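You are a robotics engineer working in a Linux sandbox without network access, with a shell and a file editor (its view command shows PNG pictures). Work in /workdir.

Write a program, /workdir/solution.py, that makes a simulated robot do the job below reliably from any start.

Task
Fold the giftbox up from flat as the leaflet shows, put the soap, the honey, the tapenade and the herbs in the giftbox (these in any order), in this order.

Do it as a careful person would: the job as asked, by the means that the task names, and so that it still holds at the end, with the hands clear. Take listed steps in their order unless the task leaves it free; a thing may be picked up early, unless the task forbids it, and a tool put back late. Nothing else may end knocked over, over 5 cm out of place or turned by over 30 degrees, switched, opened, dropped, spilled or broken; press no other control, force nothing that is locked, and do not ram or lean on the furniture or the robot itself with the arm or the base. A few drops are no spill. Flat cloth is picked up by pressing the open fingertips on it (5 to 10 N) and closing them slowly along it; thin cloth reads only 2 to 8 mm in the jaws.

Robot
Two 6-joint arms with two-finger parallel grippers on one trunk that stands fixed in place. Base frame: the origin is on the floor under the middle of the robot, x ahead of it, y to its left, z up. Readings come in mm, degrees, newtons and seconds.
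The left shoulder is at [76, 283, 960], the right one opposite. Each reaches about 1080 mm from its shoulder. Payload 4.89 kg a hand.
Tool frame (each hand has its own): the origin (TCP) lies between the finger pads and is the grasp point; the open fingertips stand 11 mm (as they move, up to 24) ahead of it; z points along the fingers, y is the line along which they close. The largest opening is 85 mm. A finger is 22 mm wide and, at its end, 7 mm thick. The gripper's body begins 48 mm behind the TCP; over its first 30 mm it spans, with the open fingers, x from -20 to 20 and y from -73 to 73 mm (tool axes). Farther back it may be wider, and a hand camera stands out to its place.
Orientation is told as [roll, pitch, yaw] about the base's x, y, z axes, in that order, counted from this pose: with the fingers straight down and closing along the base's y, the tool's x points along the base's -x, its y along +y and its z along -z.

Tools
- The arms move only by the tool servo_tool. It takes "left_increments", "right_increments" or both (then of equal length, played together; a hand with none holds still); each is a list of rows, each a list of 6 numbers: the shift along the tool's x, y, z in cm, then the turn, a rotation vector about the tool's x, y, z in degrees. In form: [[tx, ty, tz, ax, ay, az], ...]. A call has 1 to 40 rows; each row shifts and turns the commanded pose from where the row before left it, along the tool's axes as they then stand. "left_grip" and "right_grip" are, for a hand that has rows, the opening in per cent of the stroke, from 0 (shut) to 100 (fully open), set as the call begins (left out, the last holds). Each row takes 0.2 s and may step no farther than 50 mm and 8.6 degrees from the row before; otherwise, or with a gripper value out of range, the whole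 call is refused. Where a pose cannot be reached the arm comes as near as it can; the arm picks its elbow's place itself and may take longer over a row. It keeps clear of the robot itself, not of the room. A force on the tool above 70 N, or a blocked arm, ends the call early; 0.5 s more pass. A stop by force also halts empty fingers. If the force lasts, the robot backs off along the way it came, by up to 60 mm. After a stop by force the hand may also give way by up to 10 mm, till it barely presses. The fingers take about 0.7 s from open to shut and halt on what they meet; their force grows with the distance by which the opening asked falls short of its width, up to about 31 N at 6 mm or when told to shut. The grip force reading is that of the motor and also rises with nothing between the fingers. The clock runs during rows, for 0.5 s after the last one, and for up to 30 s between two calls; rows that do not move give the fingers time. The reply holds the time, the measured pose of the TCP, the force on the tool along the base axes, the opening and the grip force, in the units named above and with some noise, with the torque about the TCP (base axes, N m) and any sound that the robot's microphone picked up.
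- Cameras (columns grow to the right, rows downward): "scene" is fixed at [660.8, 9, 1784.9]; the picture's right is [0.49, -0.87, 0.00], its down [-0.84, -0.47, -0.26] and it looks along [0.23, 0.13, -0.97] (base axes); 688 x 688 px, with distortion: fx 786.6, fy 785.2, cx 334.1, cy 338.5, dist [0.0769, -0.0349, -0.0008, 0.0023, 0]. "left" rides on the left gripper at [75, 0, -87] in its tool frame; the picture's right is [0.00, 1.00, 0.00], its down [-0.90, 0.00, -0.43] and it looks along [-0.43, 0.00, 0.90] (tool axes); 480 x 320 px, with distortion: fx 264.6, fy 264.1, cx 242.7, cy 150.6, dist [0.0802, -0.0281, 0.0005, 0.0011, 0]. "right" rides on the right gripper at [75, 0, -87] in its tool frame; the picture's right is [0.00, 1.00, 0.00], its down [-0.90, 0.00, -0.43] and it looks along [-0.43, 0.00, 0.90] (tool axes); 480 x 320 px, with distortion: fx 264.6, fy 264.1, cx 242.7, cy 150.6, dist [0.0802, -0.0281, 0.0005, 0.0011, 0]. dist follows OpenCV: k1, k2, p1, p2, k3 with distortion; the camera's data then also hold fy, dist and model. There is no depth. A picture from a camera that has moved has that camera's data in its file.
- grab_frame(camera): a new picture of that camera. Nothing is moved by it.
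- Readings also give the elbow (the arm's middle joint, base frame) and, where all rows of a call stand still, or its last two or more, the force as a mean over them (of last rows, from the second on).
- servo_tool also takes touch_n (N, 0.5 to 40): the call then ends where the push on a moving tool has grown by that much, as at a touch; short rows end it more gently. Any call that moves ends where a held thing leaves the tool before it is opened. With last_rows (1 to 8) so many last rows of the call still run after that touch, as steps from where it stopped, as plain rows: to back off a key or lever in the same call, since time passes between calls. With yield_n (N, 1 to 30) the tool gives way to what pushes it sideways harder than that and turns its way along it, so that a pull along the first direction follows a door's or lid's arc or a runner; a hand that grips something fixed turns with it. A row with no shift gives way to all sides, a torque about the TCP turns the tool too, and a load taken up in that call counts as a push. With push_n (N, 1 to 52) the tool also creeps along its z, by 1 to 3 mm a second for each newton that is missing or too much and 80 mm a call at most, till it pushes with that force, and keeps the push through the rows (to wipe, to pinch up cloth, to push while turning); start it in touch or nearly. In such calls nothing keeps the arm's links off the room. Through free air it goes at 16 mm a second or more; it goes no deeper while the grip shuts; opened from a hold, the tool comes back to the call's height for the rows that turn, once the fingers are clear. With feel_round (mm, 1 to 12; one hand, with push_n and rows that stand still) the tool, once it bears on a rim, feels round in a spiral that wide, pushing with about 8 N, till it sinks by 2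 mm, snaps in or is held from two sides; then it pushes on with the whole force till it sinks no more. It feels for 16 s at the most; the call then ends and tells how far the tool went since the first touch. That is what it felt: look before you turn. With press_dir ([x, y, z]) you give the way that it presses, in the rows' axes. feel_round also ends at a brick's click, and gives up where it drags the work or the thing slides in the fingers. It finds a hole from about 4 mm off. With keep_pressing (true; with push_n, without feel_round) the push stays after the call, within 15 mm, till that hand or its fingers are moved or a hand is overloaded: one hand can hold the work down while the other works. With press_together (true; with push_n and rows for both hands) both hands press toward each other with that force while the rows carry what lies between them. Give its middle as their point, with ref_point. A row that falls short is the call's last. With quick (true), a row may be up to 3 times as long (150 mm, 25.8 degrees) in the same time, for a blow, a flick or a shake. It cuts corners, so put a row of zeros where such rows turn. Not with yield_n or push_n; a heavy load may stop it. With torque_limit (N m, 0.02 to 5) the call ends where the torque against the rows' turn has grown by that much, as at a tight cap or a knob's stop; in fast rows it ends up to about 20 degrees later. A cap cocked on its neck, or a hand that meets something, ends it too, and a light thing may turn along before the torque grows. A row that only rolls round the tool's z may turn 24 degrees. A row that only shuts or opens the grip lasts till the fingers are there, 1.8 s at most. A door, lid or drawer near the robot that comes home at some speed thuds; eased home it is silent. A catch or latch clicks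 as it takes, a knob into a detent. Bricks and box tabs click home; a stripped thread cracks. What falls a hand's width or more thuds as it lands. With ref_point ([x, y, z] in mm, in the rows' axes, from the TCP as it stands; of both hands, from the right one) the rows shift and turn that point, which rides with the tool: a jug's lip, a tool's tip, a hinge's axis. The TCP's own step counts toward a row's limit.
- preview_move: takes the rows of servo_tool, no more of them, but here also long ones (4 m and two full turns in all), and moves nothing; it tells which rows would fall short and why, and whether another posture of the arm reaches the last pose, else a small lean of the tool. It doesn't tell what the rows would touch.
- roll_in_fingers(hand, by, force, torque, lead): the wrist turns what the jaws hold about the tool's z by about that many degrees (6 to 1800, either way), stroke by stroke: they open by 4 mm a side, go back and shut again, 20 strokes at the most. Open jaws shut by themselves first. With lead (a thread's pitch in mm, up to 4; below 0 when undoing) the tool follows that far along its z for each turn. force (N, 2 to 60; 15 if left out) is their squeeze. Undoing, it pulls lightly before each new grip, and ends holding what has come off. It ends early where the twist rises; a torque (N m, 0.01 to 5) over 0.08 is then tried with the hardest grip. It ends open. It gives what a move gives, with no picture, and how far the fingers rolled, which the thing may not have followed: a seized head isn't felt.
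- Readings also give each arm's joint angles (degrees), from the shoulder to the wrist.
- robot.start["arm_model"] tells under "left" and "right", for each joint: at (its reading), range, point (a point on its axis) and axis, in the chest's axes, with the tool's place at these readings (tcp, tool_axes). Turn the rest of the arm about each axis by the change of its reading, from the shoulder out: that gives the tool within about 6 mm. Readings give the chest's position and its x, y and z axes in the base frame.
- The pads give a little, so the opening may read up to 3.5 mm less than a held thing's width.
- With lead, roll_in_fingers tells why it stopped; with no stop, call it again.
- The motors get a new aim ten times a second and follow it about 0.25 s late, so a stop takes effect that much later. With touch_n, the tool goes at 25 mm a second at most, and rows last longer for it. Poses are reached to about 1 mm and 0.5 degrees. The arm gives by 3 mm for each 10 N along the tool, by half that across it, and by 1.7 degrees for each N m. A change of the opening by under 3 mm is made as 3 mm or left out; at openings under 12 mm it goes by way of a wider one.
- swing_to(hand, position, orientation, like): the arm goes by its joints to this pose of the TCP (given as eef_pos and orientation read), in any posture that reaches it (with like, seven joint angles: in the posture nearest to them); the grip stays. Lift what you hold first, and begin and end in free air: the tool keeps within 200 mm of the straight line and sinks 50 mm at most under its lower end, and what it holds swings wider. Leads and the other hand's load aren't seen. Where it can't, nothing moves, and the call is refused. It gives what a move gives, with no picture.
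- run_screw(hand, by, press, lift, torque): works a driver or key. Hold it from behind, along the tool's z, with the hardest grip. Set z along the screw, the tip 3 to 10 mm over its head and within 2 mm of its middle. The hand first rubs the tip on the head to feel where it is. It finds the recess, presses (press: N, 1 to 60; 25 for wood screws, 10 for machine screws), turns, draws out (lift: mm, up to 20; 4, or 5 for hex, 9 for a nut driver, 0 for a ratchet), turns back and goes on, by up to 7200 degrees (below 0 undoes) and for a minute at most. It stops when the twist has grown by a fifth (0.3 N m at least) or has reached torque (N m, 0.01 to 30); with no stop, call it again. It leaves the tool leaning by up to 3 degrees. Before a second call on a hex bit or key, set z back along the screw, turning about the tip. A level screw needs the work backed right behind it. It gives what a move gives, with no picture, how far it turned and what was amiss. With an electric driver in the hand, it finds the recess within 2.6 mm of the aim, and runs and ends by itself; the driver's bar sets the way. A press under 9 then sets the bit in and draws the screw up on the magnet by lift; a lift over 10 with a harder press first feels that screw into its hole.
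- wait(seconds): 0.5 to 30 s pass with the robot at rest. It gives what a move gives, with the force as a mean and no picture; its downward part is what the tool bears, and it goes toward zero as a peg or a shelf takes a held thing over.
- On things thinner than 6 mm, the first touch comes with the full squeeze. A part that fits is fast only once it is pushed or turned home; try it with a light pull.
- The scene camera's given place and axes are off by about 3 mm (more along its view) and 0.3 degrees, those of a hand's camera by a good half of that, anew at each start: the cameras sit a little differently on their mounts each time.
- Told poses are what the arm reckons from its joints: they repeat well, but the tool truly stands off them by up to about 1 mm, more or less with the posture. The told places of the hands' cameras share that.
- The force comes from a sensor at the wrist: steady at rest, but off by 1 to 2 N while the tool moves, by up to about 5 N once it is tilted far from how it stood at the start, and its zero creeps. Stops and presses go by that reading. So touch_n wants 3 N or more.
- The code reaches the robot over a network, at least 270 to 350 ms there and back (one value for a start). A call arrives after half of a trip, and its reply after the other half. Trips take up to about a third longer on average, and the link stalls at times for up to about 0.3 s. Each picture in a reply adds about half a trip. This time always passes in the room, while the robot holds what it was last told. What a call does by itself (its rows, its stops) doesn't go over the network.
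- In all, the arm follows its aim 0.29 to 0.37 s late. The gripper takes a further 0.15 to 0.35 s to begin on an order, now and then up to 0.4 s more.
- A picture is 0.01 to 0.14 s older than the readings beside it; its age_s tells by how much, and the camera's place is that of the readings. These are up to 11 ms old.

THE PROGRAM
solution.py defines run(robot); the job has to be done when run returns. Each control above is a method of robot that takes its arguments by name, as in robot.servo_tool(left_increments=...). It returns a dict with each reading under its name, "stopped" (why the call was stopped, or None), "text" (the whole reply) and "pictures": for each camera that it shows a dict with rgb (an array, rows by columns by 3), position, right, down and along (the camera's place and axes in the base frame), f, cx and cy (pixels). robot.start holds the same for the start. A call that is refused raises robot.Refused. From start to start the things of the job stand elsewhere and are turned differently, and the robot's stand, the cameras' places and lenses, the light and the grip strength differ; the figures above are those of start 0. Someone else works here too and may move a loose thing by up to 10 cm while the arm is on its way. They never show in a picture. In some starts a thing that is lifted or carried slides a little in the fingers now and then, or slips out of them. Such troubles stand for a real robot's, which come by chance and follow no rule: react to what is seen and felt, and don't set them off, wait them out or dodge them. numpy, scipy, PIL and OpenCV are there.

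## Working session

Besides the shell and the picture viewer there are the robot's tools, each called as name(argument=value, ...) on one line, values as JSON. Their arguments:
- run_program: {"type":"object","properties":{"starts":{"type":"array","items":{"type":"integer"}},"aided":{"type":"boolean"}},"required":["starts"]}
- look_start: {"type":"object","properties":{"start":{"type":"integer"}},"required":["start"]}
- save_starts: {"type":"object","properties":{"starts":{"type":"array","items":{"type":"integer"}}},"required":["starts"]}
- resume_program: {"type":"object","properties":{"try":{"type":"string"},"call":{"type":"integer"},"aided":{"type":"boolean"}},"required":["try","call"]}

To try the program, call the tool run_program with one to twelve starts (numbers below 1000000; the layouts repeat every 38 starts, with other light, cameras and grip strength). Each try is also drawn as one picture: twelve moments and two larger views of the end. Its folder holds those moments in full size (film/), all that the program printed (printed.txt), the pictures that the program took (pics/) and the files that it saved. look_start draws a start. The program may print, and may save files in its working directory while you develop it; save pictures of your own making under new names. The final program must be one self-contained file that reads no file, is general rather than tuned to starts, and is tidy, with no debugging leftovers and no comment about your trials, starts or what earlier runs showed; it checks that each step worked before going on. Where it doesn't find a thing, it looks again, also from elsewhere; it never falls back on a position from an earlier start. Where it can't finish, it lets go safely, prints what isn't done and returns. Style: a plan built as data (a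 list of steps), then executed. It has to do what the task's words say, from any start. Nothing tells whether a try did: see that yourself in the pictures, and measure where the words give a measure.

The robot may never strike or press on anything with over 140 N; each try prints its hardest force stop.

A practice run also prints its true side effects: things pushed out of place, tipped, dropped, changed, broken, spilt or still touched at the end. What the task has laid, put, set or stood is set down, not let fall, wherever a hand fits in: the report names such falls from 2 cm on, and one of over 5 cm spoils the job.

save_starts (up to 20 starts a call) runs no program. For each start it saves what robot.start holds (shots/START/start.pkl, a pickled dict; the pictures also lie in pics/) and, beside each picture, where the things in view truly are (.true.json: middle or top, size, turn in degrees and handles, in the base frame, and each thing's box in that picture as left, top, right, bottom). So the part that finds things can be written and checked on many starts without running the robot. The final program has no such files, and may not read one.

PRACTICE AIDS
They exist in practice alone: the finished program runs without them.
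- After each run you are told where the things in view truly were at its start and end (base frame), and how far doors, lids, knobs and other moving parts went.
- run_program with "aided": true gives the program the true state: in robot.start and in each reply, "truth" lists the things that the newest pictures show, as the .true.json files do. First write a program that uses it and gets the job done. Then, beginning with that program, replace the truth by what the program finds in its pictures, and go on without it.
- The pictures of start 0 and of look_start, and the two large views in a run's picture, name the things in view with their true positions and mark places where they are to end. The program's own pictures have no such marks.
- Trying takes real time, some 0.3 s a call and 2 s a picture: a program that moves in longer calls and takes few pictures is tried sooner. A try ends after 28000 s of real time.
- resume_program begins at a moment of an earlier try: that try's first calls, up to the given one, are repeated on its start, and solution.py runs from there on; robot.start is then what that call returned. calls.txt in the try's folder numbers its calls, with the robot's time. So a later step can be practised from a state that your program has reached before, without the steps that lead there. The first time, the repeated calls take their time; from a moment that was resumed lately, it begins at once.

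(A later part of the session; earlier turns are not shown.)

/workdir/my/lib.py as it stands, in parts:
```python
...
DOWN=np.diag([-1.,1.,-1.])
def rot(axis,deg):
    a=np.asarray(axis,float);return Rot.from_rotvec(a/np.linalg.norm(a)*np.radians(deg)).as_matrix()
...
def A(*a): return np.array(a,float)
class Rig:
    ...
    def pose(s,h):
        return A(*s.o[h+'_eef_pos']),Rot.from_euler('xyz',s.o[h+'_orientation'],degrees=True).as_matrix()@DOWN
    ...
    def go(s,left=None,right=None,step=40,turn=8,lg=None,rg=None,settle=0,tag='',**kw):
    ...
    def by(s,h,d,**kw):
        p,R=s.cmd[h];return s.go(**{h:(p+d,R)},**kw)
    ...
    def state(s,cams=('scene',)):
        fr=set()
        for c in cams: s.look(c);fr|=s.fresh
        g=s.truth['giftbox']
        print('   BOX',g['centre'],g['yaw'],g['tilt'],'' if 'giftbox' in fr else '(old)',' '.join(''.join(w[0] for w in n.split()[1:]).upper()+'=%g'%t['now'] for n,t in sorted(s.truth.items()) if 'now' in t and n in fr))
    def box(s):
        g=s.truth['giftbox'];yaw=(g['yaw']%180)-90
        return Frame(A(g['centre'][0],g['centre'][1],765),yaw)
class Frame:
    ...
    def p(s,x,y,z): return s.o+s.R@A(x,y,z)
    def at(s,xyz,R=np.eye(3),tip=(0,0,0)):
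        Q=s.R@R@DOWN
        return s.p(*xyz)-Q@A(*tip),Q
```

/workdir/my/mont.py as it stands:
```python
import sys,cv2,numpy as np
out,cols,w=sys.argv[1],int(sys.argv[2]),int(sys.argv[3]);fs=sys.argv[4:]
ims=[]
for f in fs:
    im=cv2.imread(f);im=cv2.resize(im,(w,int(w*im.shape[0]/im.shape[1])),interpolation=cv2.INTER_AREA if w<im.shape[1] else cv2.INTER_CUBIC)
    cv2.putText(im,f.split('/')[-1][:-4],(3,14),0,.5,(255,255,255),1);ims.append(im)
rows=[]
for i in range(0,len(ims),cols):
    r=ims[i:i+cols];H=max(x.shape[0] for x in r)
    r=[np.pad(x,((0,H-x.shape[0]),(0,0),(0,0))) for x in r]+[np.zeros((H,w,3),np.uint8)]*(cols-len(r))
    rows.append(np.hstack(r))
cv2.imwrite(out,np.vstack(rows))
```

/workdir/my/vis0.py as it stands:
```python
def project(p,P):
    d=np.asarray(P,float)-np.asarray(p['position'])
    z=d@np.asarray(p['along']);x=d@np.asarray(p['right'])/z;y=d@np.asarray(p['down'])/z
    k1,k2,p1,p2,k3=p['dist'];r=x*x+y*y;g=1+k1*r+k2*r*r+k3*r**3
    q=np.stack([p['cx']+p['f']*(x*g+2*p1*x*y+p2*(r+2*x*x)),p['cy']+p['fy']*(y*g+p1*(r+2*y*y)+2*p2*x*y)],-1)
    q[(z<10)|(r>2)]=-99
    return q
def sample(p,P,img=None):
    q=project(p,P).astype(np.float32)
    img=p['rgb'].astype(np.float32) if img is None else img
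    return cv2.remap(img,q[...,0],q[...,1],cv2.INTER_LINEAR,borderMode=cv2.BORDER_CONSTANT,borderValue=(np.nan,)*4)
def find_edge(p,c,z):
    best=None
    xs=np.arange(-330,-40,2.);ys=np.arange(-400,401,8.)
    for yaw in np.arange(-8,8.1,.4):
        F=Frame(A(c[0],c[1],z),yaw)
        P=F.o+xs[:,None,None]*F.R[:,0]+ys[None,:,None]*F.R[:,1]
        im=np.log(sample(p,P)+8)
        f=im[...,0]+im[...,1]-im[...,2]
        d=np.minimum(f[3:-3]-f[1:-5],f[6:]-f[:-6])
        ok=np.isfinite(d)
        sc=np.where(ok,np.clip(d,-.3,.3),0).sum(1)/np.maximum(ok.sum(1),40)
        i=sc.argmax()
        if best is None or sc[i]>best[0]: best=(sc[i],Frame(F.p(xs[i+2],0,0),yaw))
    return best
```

run_program(starts=[0], aided=true)

```text
start 0: the program ran to its end; ended at 157 s after 45 calls; force stops 0; side effects: gift is still touched; picture: runs/007_start0/film.png
truly, at the start (base frame, mm): giftbox middle [806.0, 87.0, 766.0], turned -96.0 degrees; soap middle [1000.0, 225.0, 786.0], turned -74.0 degrees; giftbox inside top [810.0, 87.0, 767.0], turned -96.0 degrees; honey middle [997.0, 335.0, 796.0], turned -89.0 degrees; tapenade middle [986.0, -142.0, 796.0], turned -91.0 degrees; herbs middle [988.0, -32.0, 798.0], turned -91.0 degrees; giftbox left front ear middle [737.0, 210.0, 766.0], turned to 0.0 degrees (shut 90.0, open 0.0); giftbox left inner wall middle [823.0, 248.0, 766.0], turned to 0.0 degrees (shut 90.0, open 0.0); giftbox left wall top middle [820.0, 224.0, 766.0], turned to 0.0 degrees (shut 90.0, open 0.0); giftbox left outer wall middle [818.0, 200.0, 766.0], turned to 0.0 degrees (shut 90.0, open 0.0); giftbox right front ear middle [713.0, -18.0, 766.0], turned to 0.0 degrees (shut 90.0, open 0.0); giftbox front wall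 middle [723.0, 96.0, 766.0], turned to 0.0 degrees (shut 90.0, open 0.0); giftbox right inner wall middle [789.0, -73.0, 766.0], turned to 0.0 degrees (shut 90.0, open 0.0); giftbox right wall top middle [792.0, -49.0, 766.0], turned to 0.0 degrees (shut 90.0, open 0.0); giftbox left back ear middle [899.0, 193.0, 766.0], turned to 0.0 degrees (shut 90.0, open 0.0); giftbox right outer wall middle [794.0, -25.0, 766.0], turned to 0.0 degrees (shut 90.0, open 0.0)
truly, at the end (base frame, mm): giftbox middle [772.0, 91.0, 766.0], turned -94.0 degrees; soap middle [1000.0, 225.0, 786.0], turned -74.0 degrees; giftbox inside top [776.0, 91.0, 767.0], turned -94.0 degrees; honey middle [997.0, 335.0, 796.0], turned -89.0 degrees; tapenade middle [986.0, -142.0, 796.0], turned -91.0 degrees; herbs middle [988.0, -32.0, 798.0], turned -91.0 degrees; giftbox front wall middle [692.0, 96.0, 777.0], turned to 30.9 degrees (shut 90.0, open 0.0); giftbox back wall middle [855.0, 85.0, 766.0], turned to 0.4 degrees (shut 90.0, open 0.0); giftbox left outer wall middle [779.0, 204.0, 766.0], turned to 0.0 degrees (shut 90.0, open 0.0); giftbox left wall top middle [781.0, 228.0, 766.0], turned to -0.0 degrees (shut 90.0, open 0.0); giftbox left back ear middle [861.0, 200.0, 766.0], turned to 0.1 degrees (shut 90.0, open 0.0); giftbox left front ear middle [701.0, 211.0, 777.0], turned to 0.1 degrees (shut 90.0, open 0.0); giftbox left inner wall middle [783.0, 252.0, 766.0], turned to -0.0 degrees (shut 90.0, open 0.0); giftbox right front ear middle [686.0, -19.0, 777.0], turned to 0.0 degrees (shut 90.0, open 0.0); giftbox right outer wall middle [764.0, -22.0, 766.0], turned to 0.0 degrees (shut 90.0, open 0.0); giftbox right back ear middle [846.0, -29.0, 766.0], turned to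 0.0 degrees (shut 90.0, open 0.0)
truly, parts that move: giftbox left front ear turns from 90 (shut) to 0 (open) degrees: 0 at the start, 0 to 0.1 on the way, 0.1 at the end; giftbox left inner wall turns from 90 (shut) to 0 (open) degrees: 0 at the start, 0 to 0 on the way, -0 at the end; giftbox left wall top turns from 90 (shut) to 0 (open) degrees: 0 at the start, 0 to 0 on the way, -0 at the end; giftbox left outer wall turns from 90 (shut) to 0 (open) degrees: 0 at the start, 0 to 0.1 on the way, 0 at the end; giftbox right front ear turns from 90 (shut) to 0 (open) degrees: 0 at the start, 0 to 0 on the way, 0 at the end; giftbox front wall turns from 90 (shut) to 0 (open) degrees: 0 at the start, 0 to 62.3 on the way, 30.9 at the end; giftbox right inner wall turns from 90 (shut) to 0 (open) degrees: 0 at the start, 0 to 0 on the way, 0 at the end; giftbox right wall top turns from 90 (shut) to 0 (open) degrees: 0 at the start, 0 to 0 on the way, 0 at the end
15] t=33  r: p[608.   98.4 796. ] e[-0.8 -0.3  0.4] F[-0.3  0.9  1.9] w0.0 (lF[ 2.3  2.5 10.3]) 
   BOX [736.0, 90.0, 766.0] -94.0 0  BW=0.4 FW=30.9 LBE=0.1 LFE=0.1 LIW=-0 LOW=0.1 LWT=-0 RBE=0 RFE=0 ROW=0
   BOX [736.0, 90.0, 766.0] -94.0 0  BW=0.4 FW=30.9 LBE=0.1 LFE=0.1 LIW=-0 LOW=0.1 LWT=-0 RBE=0 RFE=0 ROW=0
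[18] t=50 90 r: p[646.5  97.1 808.1] e[-6.2  1.5  6.5] F[-15.1   1.5  16.6] w0.0 (lF[3.8 2.7 9. ]) 
   BOX [754.0, 90.0, 766.0] -93.0 0  BW=0.4 FW=46.3 LBE=0.1 LFE=0.1 LIW=-0 LOW=0 LWT=-0 RBE=0 RFE=0 ROW=0
[20] t=53  r: p[607.9  98.5 795.8] e[-0.9 -0.2  0.2] F[-0.4  0.9  2.7] w0.0 (lF[ 2.2  2.7 10.5]) 
   BOX [754.0, 90.0, 766.0] -93.0 0  BW=0.4 FW=30.9 LBE=0.1 LFE=0.1 LIW=-0 LOW=0 LWT=-0 RBE=0 RFE=0 ROW=0
   BOX [754.0, 90.0, 766.0] -93.0 0  BW=0.4 FW=30.9 LBE=0.1 LFE=0.1 LIW=-0 LOW=0 LWT=-0 RBE=0 RFE=0 ROW=0
[23] t=69 105 r: p[652.2  96.7 809.5] e[-5.8  1.5  7.9] F[-14.3   0.   14.9] w0.0 (lF[4.1 2.9 9. ]) 
   BOX [758.0, 90.0, 766.0] -94.0 0  BW=0.4 FW=48.3 LBE=0.1 LFE=0.1 LIW=-0 LOW=0 LWT=-0 RBE=0 RFE=0 ROW=0.1
[25] t=73  r: p[607.8  98.6 796.2] e[-1.  -0.1  0.6] F[-0.4  1.4  2.1] w0.0 (lF[ 2.5  2.6 10.2]) 
   BOX [758.0, 90.0, 766.0] -94.0 0  BW=0.4 FW=30.9 LBE=0.1 LFE=0.1 LIW=-0 LOW=0 LWT=-0 RBE=0 RFE=0 ROW=0.1
   BOX [758.0, 90.0, 766.0] -94.0 0  BW=0.4 FW=30.9 LBE=0.1 LFE=0.1 LIW=-0 LOW=0 LWT=-0 RBE=0 RFE=0 ROW=0.1
[28] t=89 120 r: p[658.4  96.  809.9] e[-5.8  1.2  8.3] F[-14.3   1.4  15.8] w0.0 (lF[4.1 2.8 8.9]) 
   BOX [764.0, 91.0, 766.0] -94.0 0  BW=0.4 FW=49.7 LBE=0.1 LFE=0.1 LIW=-0 LOW=0 LWT=-0 RBE=0 RFE=0 ROW=0.1
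[30] t=92  r: p[607.3  98.6 796.3] e[-1.5 -0.1  0.7] F[-0.6  1.5  1.7] w0.0 (lF[ 2.7  2.8 10.4]) 
   BOX [764.0, 91.0, 766.0] -94.0 0  BW=0.4 FW=30.9 LBE=0.1 LFE=0.1 LIW=-0 LOW=0 LWT=-0 RBE=0 RFE=0 ROW=0.1
   BOX [764.0, 91.0, 766.0] -94.0 0  BW=0.4 FW=30.9 LBE=0.1 LFE=0.1 LIW=-0 LOW=0 LWT=-0 RBE=0 RFE=0 ROW=0.1
[33] t=110 135 r: p[667.2  95.5 810.1] e[-5.4  1.3  8.5] F[-15.5   0.7  16.4] w0.0 (lF[4.1 2.7 8.9]) 
   BOX [772.0, 91.0, 766.0] -94.0 0  BW=0.4 FW=50.6 LBE=0.1 LFE=0.1 LIW=-0 LOW=0 LWT=-0 RBE=0 RFE=0 ROW=0
[35] t=113  r: p[608.1  98.6 795.9] e[-0.7 -0.1  0.3] F[-0.4  1.   1.7] w0.0 (lF[ 1.8  3.2 10.5]) 
   BOX [772.0, 91.0, 766.0] -94.0 0  BW=0.4 FW=30.9 LBE=0.1 LFE=0.1 LIW=-0 LOW=0 LWT=-0 RBE=0 RFE=0 ROW=0
   BOX [772.0, 91.0, 766.0] -94.0 0  BW=0.4 FW=30.9 LBE=0.1 LFE=0.1 LIW=-0 LOW=0 LWT=-0 RBE=0 RFE=0 ROW=0
   BOX [772.0, 91.0, 766.0] -94.0 0  BW=0.4 FW=30.9 LBE=0.1 LFE=0.1 LIW=-0 LOW=0 LWT=-0 RBE=0 RFE=0 ROW=0
```

```bash
cd /workdir; head -19 runs/007_start0/printed.txt | cut -c1-150;  python3 my/mont.py my/v.jpg 3 480 $(ls runs/007_start0/pics/*right.png | sed -n '2,4p;7p')  $(ls runs/007_start0/film/* | sed -n '3p;5p')
```

```text
[1] t=3  r: p[805.5  87.2 784.9] e[-0.5  0.2 -0.1] F[ 0.3 -0.4  0. ] w85.3 (lF[ 0.  -0.2  0.4]) 
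[2] t=7  r: p[805.8  87.6 777.4] e[-0.2  0.6  0. ] F[0.1 0.3 1.1] w85.3 (lF[-0.1 -0.2  0.8]) stopped in row 12 (right hand): touch
[3] t=8  r: p[805.9  87.6 777.3] e[-0.1  0.6  2.9] F[-1.2 -0.5  5.3] w85.3 (lF[-0.2  0.   0.8]) 
[4] t=11  r: p[717.9  88.9 777.2] e[-0.1 -0.6  2.8] F[ 1.7 -0.3  5.7] w85.3 (lF[0.3 0.2 0.5]) 
[5] t=13  r: p[717.4  88.7 834.4] e[-0.6 -0.8  0. ] F[ 0.4  0.5 -0.7] w85.3 (lF[ 0.1 -0.1  0.2]) 
   BOX [733.0, 90.0, 766.0] -94.0 0  BW=0.1 FW=0.1 LBE=0.1 LFE=0.1 LOW=0.1 LWT=-0 RBE=0 RFE=0 ROW=0 RWT=0
[718.   89.5 765. ] -1.5999999999999943
[7] t=17  l: p[775.4 117.  847.7] e[ 0.4 -0.2 -0.2] F[-0.8  2.3  0.7] w0.0 r: p[587.9  99.8 811.2] e[-1.  -0.3  0.6] F[-0.3  1.1  2.9] w0.0 
[[-0.1 -0.8  0.6]
 [-1.   0.1 -0. ]
 [-0.  -0.6 -0.8]]
[8] t=18  l: p[775.5 117.2 795.8] e[ 0.5 -0.  -0.1] F[-1.1  2.3  1.5] w0.0 r: p[598.1  99.6 765.3] e[-0.7  0.2 -0.3] F[-0.8  1.2  2.7] w0.0 
[9] t=22  l: p[775.2 117.6 788.3] e[0.2 0.4 0. ] F[-1.3  2.1  2.1] w0.0 (rF[-0.6  1.   2.5]) stopped in row 12 (left hand): touch
[10] t=23  l: p[775.1 117.7 787.9] e[0.1 0.5 4.6] F[-3.6  2.  10.8] w0.0 (rF[-0.8  0.9  2.3]) 
[11] t=27  r: p[626.6  98.1 791.8] e[-2.2  0.8 -0.8] F[-4.   2.4  1.5] w0.0 (lF[ 3.4  2.6 10.2]) 
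   BOX [736.0, 90.0, 766.0] -94.0 0  BW=0.4 FW=40.2 LBE=0.1 LFE=0.1 LIW=-0 LOW=0.1 LWT=-0 RBE=0 RFE=0 ROW=0
[13] t=30 60 r: p[639.2  96.7 801.1] e[-2.   0.3 -0.5] F[-4.2  0.9  1.3] w0.0 (lF[ 3.1  2.5 10.5]) 
   BOX [736.0, 90.0, 766.0] -94.0 0  BW=0.4 FW=62.3 LBE=0.1 LFE=0.1 LIW=-0 LOW=0.1 LWT=-0 RBE=0 RFE=0 ROW=0
[15] t=33  r: p[608.   98.4 796. ] e[-0.8 -0.3  0.4] F[-0.3  0.9  1.9] w0.0 (lF[ 2.3  2.5 10.3]) 
```

View /workdir/my/v.jpg

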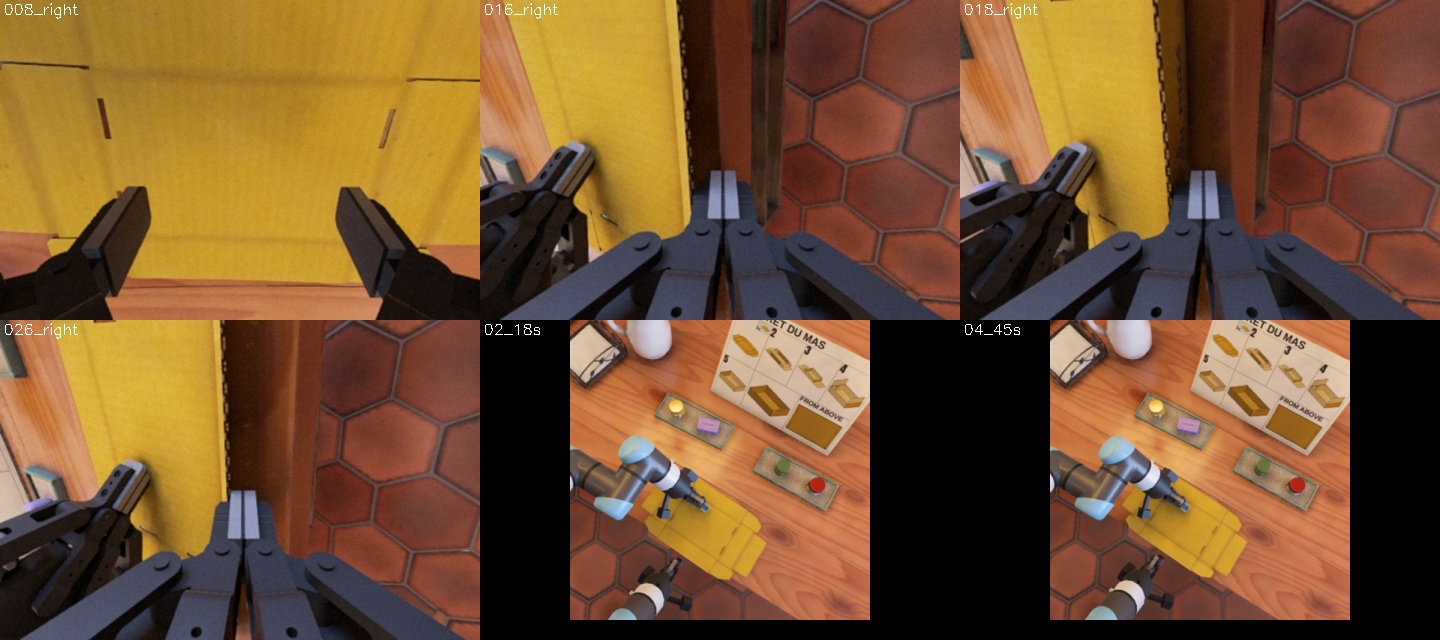

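```bash
cd /workdir; cat > my/e3.py <<'E'
def run(robot):
    g=Rig(robot);B=g.box()
    _,E=find_edge(robot.start['pictures']['scene'],B.o,765)
    g.go(right=B.at((0,0,8),tip=(0,0,19)),rg=60)
    g.by('right',-12*Z,touch_n=4,step=1);g.by('right',-5*Z,settle=2)
    z=g.cmd['right'][0][2]-765
    g.go(right=E.at((72,0,z)),step=10,turn=3,settle=2)
    g.by('right',60*Z)
    g.state(('right',));B=g.box();print(E.p(72,0,0),E.yaw)
    RL=rot(X,-40)
    RR=rot(Y,-35)@rot(Z,90)
    tip=(0,-7,24)
    g.go(left=B.at((40,20,60),RL,(0,7,24)),right=B.at((-125,0,30),RR,tip),lg=0,rg=0)
    g.go(left=B.at((40,20,8),RL,(0,7,24)),right=B.at((-115,0,-15),RR,tip))
    g.by('left',-12*Z,touch_n=4,step=1);g.by('left',-7*Z,settle=2)
    g.go(right=[B.at(p,RR,tip) for p in ((-97,0,-15),(-92,0,0))],step=4,settle=2)
    arc=lambda a:B.at((-61-30*np.cos(np.radians(a)),0,1+30*np.sin(np.radians(a))),RR,tip)
    a0=0
    for a in (20,45,90,105,120,135,150):
        g.go(right=[arc(x) for x in np.linspace(a0,a,7)],step=10,settle=3,tag=a)
        g.state(('right',))
        a0=a*.4 if a>50 else 0
        g.go(right=[arc(x) for x in np.linspace(a,a0,7)],step=10,settle=3)
        g.state(('right',))
    robot.wait(seconds=30)
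    g.state(('right',))
E
cat my/lib.py my/vis0.py my/e3.py > solution.py
```

```text
(no output)
```

run_program(starts=[0], aided=true)

```text
start 0: the program ran to its end; ended at 108 s after 41 calls; force stops 0; side effects: gift is still touched; picture: runs/008_start0/film.png
truly, at the start (base frame, mm): giftbox middle [806.0, 87.0, 766.0], turned -96.0 degrees; soap middle [1000.0, 225.0, 786.0], turned -74.0 degrees; giftbox inside top [810.0, 87.0, 767.0], turned -96.0 degrees; honey middle [997.0, 335.0, 796.0], turned -89.0 degrees; tapenade middle [986.0, -142.0, 796.0], turned -91.0 degrees; herbs middle [988.0, -32.0, 798.0], turned -91.0 degrees; giftbox left front ear middle [737.0, 210.0, 766.0], turned to 0.0 degrees (shut 90.0, open 0.0); giftbox left inner wall middle [823.0, 248.0, 766.0], turned to 0.0 degrees (shut 90.0, open 0.0); giftbox left wall top middle [820.0, 224.0, 766.0], turned to 0.0 degrees (shut 90.0, open 0.0); giftbox left outer wall middle [818.0, 200.0, 766.0], turned to 0.0 degrees (shut 90.0, open 0.0); giftbox right front ear middle [713.0, -18.0, 766.0], turned to 0.0 degrees (shut 90.0, open 0.0); giftbox front wall middle [723.0, 96.0, 766.0], turned to 0.0 degrees (shut 90.0, open 0.0); giftbox right inner wall middle [789.0, -73.0, 766.0], turned to 0.0 degrees (shut 90.0, open 0.0); giftbox right wall top middle [792.0, -49.0, 766.0], turned to 0.0 degrees (shut 90.0, open 0.0); giftbox left back ear middle [899.0, 193.0, 766.0], turned to 0.0 degrees (shut 90.0, open 0.0); giftbox right outer wall middle [794.0, -25.0, 766.0], turned to 0.0 degrees (shut 90.0, open 0.0)
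truly, at the end (base frame, mm): giftbox middle [729.0, 90.0, 766.0], turned -93.0 degrees; soap middle [1000.0, 225.0, 786.0], turned -74.0 degrees; giftbox inside top [733.0, 90.0, 767.0], turned -93.0 degrees; honey middle [997.0, 335.0, 796.0], turned -89.0 degrees; tapenade middle [986.0, -142.0, 796.0], turned -91.0 degrees; herbs middle [988.0, -32.0, 798.0], turned -91.0 degrees; giftbox front wall middle [663.0, 94.0, 788.0], turned to 76.8 degrees (shut 90.0, open 0.0); giftbox back wall middle [812.0, 86.0, 766.0], turned to 0.6 degrees (shut 90.0, open 0.0); giftbox left outer wall middle [735.0, 203.0, 766.0], turned to 0.0 degrees (shut 90.0, open 0.0); giftbox left back ear middle [817.0, 201.0, 766.0], turned to 0.1 degrees (shut 90.0, open 0.0); giftbox left wall top middle [737.0, 227.0, 766.0], turned to 0.0 degrees (shut 90.0, open 0.0); giftbox left front ear middle [669.0, 208.0, 786.0], turned to -0.9 degrees (shut 90.0, open 0.0); giftbox right front ear middle [657.0, -21.0, 786.0], turned to -0.9 degrees (shut 90.0, open 0.0); giftbox left inner wall middle [738.0, 251.0, 766.0], turned to -0.0 degrees (shut 90.0, open 0.0); giftbox right outer wall middle [724.0, -22.0, 766.0], turned to 0.0 degrees (shut 90.0, open 0.0); giftbox right back ear middle [805.0, -29.0, 766.0], turned to 0.0 degrees (shut 90.0, open 0.0)
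truly, parts that move: giftbox left front ear turns from 90 (shut) to 0 (open) degrees: 0 at the start, -3.9 to 0.1 on the way, -0.9 at the end; giftbox left inner wall turns from 90 (shut) to 0 (open) degrees: 0 at the start, 0 to 0 on the way, -0 at the end; giftbox left wall top turns from 90 (shut) to 0 (open) degrees: 0 at the start, 0 to 0 on the way, 0 at the end; giftbox left outer wall turns from 90 (shut) to 0 (open) degrees: 0 at the start, 0 to 0 on the way, 0 at the end; giftbox right front ear turns from 90 (shut) to 0 (open) degrees: 0 at the start, -3.9 to 0 on the way, -0.9 at the end; giftbox front wall turns from 90 (shut) to 0 (open) degrees: 0 at the start, 0 to 139.4 on the way, 76.8 at the end; giftbox right inner wall turns from 90 (shut) to 0 (open) degrees: 0 at the start, 0 to 0 on the way, 0 at the end; giftbox right wall top turns from 90 (shut) to 0 (open) degrees: 0 at the start, 0 to 0 on the way, -0 at the end
2.1  0.9 -0.2] w0.0 (lF[ 1.   2.7 15.9]) 
   BOX [730.0, 90.0, 766.0] -93.0 0  BW=0.6 FW=51.6 LBE=0.1 LFE=0.1 LIW=0 LOW=0 LWT=0 RBE=0 RFE=0 ROW=0
[18] t=40  r: p[614.8  96.8 782. ] e[-1.9  0.   0.4] F[-0.9  1.3  2.1] w0.0 (lF[ 1.3  2.7 15.5]) 
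   BOX [730.0, 90.0, 766.0] -93.0 0  BW=0.6 FW=26 LBE=0.1 LFE=0.1 LIW=0 LOW=0 LWT=0 RBE=0 RFE=0 ROW=0
[20] t=44 90 r: p[644.8  95.1 812.1] e[-1.8 -0.1  0.5] F[-3.   0.3  2.7] w0.0 (lF[ 1.4  2.2 15.3]) 
   BOX [730.0, 90.0, 766.0] -93.0 0  BW=0.6 FW=84 LBE=0.1 LFE=0.1 LIW=0 LOW=0 LWT=0 RBE=0 RFE=0 ROW=0
[22] t=47  r: p[620.3  96.6 799.2] e[-2.1  0.1 -0.1] F[-0.8  1.4  2.5] w0.0 (lF[ 1.2  2.7 15.6]) 
   BOX [730.0, 90.0, 766.0] -93.0 0  BW=0.6 FW=46.1 LBE=0.1 LFE=0.1 LIW=0 LOW=0 LWT=0 RBE=0 RFE=0 ROW=0
[24] t=51 105 r: p[651.8  95.2 810.6] e[-2.6  0.4 -0. ] F[-3.2  2.2  2.3] w0.0 (lF[ 0.8  2.4 15.1]) 
   BOX [730.0, 90.0, 766.0] -93.0 0  BW=0.6 FW=94.9 LBE=0.1 LFE=0.1 LIW=0 LOW=0 LWT=0 RBE=0 RFE=0 ROW=0
[26] t=55  r: p[622.5  96.3 802. ] e[-1.8 -0.1  0.3] F[-0.9  1.5  2.2] w0.0 (lF[ 0.8  2.4 15.7]) 
   BOX [730.0, 90.0, 766.0] -93.0 0  BW=0.6 FW=50.8 LBE=0.1 LFE=0.1 LIW=0 LOW=0 LWT=0 RBE=0 RFE=0 ROW=0
[28] t=58 120 r: p[659.2  94.6 808.7] e[-2.4  0.2  1.1] F[-3.3  2.5  4.3] w0.0 (lF[ 1.1  2.6 15. ]) 
   BOX [730.0, 90.0, 766.0] -93.0 0  BW=0.6 FW=108.9 LBE=0.1 LFE=0.1 LIW=0 LOW=0 LWT=0 RBE=0 RFE=0 ROW=0
[30] t=62  r: p[624.8  95.9 804.6] e[-1.8 -0.4  0.7] F[-0.7  1.1  2.4] w0.0 (lF[ 0.7  2.3 15.3]) 
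   BOX [730.0, 90.0, 766.0] -93.0 0  BW=0.6 FW=58.7 LBE=0.1 LFE=0.1 LIW=0 LOW=0 LWT=0 RBE=0 RFE=0 ROW=0
[32] t=65 135 r: p[665.7  94.1 804.9] e[-2.1 -0.   2. ] F[-2.6  0.7  5.5] w0.0 (lF[ 1.6  2.4 15. ]) 
   BOX [730.0, 90.0, 766.0] -93.0 0  BW=0.6 FW=124.6 LBE=0.1 LFE=0.1 LIW=0 LOW=0 LWT=0 RBE=0 RFE=0 ROW=0
[34] t=69  r: p[626.8  96.1 806.7] e[-2.2 -0.   0.8] F[-0.5  1.   2.3] w0.0 (lF[ 1.   2.2 15.2]) 
   BOX [729.0, 90.0, 766.0] -93.0 0  BW=0.6 FW=67.7 LBE=0.1 LFE=0.1 LIW=0 LOW=0 LWT=0 RBE=0 RFE=0 ROW=0
[36] t=73 150 r: p[669.9  94.  799.4] e[-2.7  0.1  2.8] F[-4.3 -0.2  7.3] w0.0 (lF[ 1.3  2.3 15.3]) 
   BOX [729.0, 90.0, 766.0] -93.0 0  BW=0.6 FW=139.4 LBE=0.1 LFE=-3.9 LIW=0 LOW=0 LWT=0 RFE=-3.9 ROW=0 RWT=-0
[38] t=76  r: p[630.   96.2 807.7] e[-1.6  0.2  0.1] F[-0.6  0.7  2.1] w0.0 (lF[ 0.7  2.3 15.6]) 
   BOX [729.0, 90.0, 766.0] -93.0 0  BW=0.6 FW=76.8 LBE=0.1 LFE=-0.9 LIW=-0 LOW=0 LWT=0 RBE=0 RFE=-0.9 ROW=0
   BOX [729.0, 90.0, 766.0] -93.0 0  BW=0.6 FW=76.8 LBE=0.1 LFE=-0.9 LIW=-0 LOW=0 LWT=0 RBE=0 RFE=-0.9 ROW=0
```

```bash
cd /workdir; cut -c1-105 runs/008_start0/printed.txt | sed 's/LBE.*//' | head -22
```

```text
[1] t=3  r: p[805.1  87.5 792.3] e[-0.9  0.5  0.3] F[ 0.1 -0.3  0.1] w60.5 (lF[0.1 0.  0.2]) 
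[2] t=6  r: p[805.3  87.6 785.4] e[-0.7  0.6  0. ] F[-0.2  0.2  0.8] w60.5 (lF[-0.1 -0.1  0.3]) stopped i
[3] t=8  r: p[805.3  87.8 785.1] e[-0.7  0.8  4.7] F[-2.1 -0.5  7.7] w60.9 (lF[-0.3  0.2  0.2]) 
[4] t=11  r: p[718.9  89.2 785. ] e[ 0.9 -0.3  4.6] F[2.8 0.  8. ] w60.9 (lF[-0.4  0.2  0.2]) 
[5] t=13  r: p[717.4  89.1 839.9] e[-0.6 -0.4 -0.5] F[-0.5  0.2 -0.4] w60.5 (lF[-0.2 -0.1  0.1]) 
   BOX [727.0, 91.0, 766.0] -93.0 0  BW=0.1 FW=0.1 
[718.   89.5 765. ] -1.5999999999999943
[7] t=17  l: p[769.  119.  848.1] e[0.5 0.1 0.2] F[-1.2  2.4  0.9] w0.0 r: p[581.6  98.2 811.1] e[-1.1 -0
[8] t=18  l: p[769.3 119.5 796. ] e[0.8 0.6 0.1] F[-1.   1.9  0.5] w0.0 r: p[591.5  98.2 765.5] e[-1.2  0
[9] t=22  l: p[769.1 119.6 788.4] e[0.6 0.7 0. ] F[-1.2  2.7  2.2] w0.0 (rF[-0.7  0.9  2.4]) stopped in r
[10] t=23  l: p[769.6 119.2 787.9] e[1.1 0.3 6.5] F[-1.8  3.2 15. ] w0.0 (rF[-0.6  1.1  2.2]) 
[11] t=26  r: p[611.4  97.1 779.9] e[-4.3  0.3 -0.7] F[-7.9 -0.5  1. ] w0.0 (lF[ 2.   2.8 15.4]) 
[12] t=29 20 r: p[616.8  96.7 791.7] e[-1.7  0.  -0.2] F[-2.1  1.7  0. ] w0.0 (lF[ 1.4  2.5 15.9]) 
   BOX [730.0, 91.0, 766.0] -93.0 0  BW=0.6 FW=34.7 
[14] t=33  r: p[615.   96.9 782.1] e[-1.7  0.1  0.5] F[-3.2  1.9  2.1] w0.0 (lF[ 1.8  2.6 15.6]) 
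   BOX [730.0, 90.0, 766.0] -93.0 0  BW=0.6 FW=26.3 
[16] t=37 45 r: p[624.1  96.2 802.4] e[-1.3 -0.1 -0.5] F[-2.1  0.9 -0.2] w0.0 (lF[ 1.   2.7 15.9]) 
   BOX [730.0, 90.0, 766.0] -93.0 0  BW=0.6 FW=51.6 
[18] t=40  r: p[614.8  96.8 782. ] e[-1.9  0.   0.4] F[-0.9  1.3  2.1] w0.0 (lF[ 1.3  2.7 15.5]) 
   BOX [730.0, 90.0, 766.0] -93.0 0  BW=0.6 FW=26 
[20] t=44 90 r: p[644.8  95.1 812.1] e[-1.8 -0.1  0.5] F[-3.   0.3  2.7] w0.0 (lF[ 1.4  2.2 15.3]) 
   BOX [730.0, 90.0, 766.0] -93.0 0  BW=0.6 FW=84 
```

```bash
cd /workdir; cat >> my/lib.py <<'E'
def reach(w): return np.interp(w,[0,20,40,60,85],[23.8,23.8,22.4,18.8,11.9])
def corners(w=0): return np.array([[x,y*(w/2+7),reach(w)] for x in (-11,11) for y in (-1,1)])
def against(B,point,n,R,gap=.8):
    """fingertips touch the plane through point (box frame), standing on the side that n points to"""
    Q=R@DOWN;c=corners()@Q.T;mid=c.mean(0)
    off=-((c-mid)@n).min()+gap
    return B.at(np.asarray(point)+off*n,R,(0,0,23.8))
def cs(a): return np.cos(np.radians(a)),np.sin(np.radians(a))
E
cat > my/e4.py <<'E'
def run(robot):
    g=Rig(robot);B=g.box()
    _,E=find_edge(robot.start['pictures']['scene'],B.o,765)
    g.go(right=B.at((0,0,80),tip=(0,0,19)),rg=60)
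    g.state(('right',));B=g.box()
    g.go(right=B.at((0,0,8),tip=(0,0,19)),rg=60)
    g.by('right',-12*Z,touch_n=4,step=2);g.by('right',-5*Z,settle=2)
    z=g.cmd['right'][0][2]-765
    g.go(right=E.at((65,0,z)),step=10,turn=3,settle=2)
    g.by('right',60*Z)
    g.state(('right',));B=g.box();print(E.p(65,0,0),E.yaw)
    RL=rot(X,-40)
    RR=rot(Y,-35)@rot(Z,90)
    tip=(0,-7,24)
    g.go(left=B.at((20,20,60),RL,(0,7,24)),right=B.at((-125,0,30),RR,tip),lg=0,rg=0)
    g.go(left=B.at((20,20,8),RL,(0,7,24)),right=B.at((-115,0,-22),RR,tip))
    g.by('left',-12*Z,touch_n=4,step=2);g.by('left',-7*Z,settle=2)
    def arc(a):
        c,s=cs(a)
        if a<55: return B.at((-61-44.3*c+8,0,44.3*s-11.5),RR,tip)
        r=np.interp(a,[55,140],[30,28])
        return against(B,(-61-r*c,0,.8+r*s),A(-s,0,-c),RR)
    g.go(right=B.at((-97,0,-22),RR,tip))
    a0=0
    for a in (110,150,165,175,185):
        g.go(right=[arc(x) for x in np.linspace(a0,a,9)],step=15,settle=3,tag=a)
        p,R=g.pose('right');c=(p+corners()@R.T-B.o)@B.R
        print('   est',max(np.degrees(np.arctan2(c[:,2]-.8,-61-c[:,0])+.8/np.hypot(c[:,2]-.8,-61-c[:,0]))))
        g.state(('right',))
        a0=a*.35
        g.go(right=[arc(x) for x in np.linspace(a,a0,6)],step=20)
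        g.state(('right',))
E
cat my/lib.py my/vis0.py my/e4.py > solution.py
```

```text
(no output)
```

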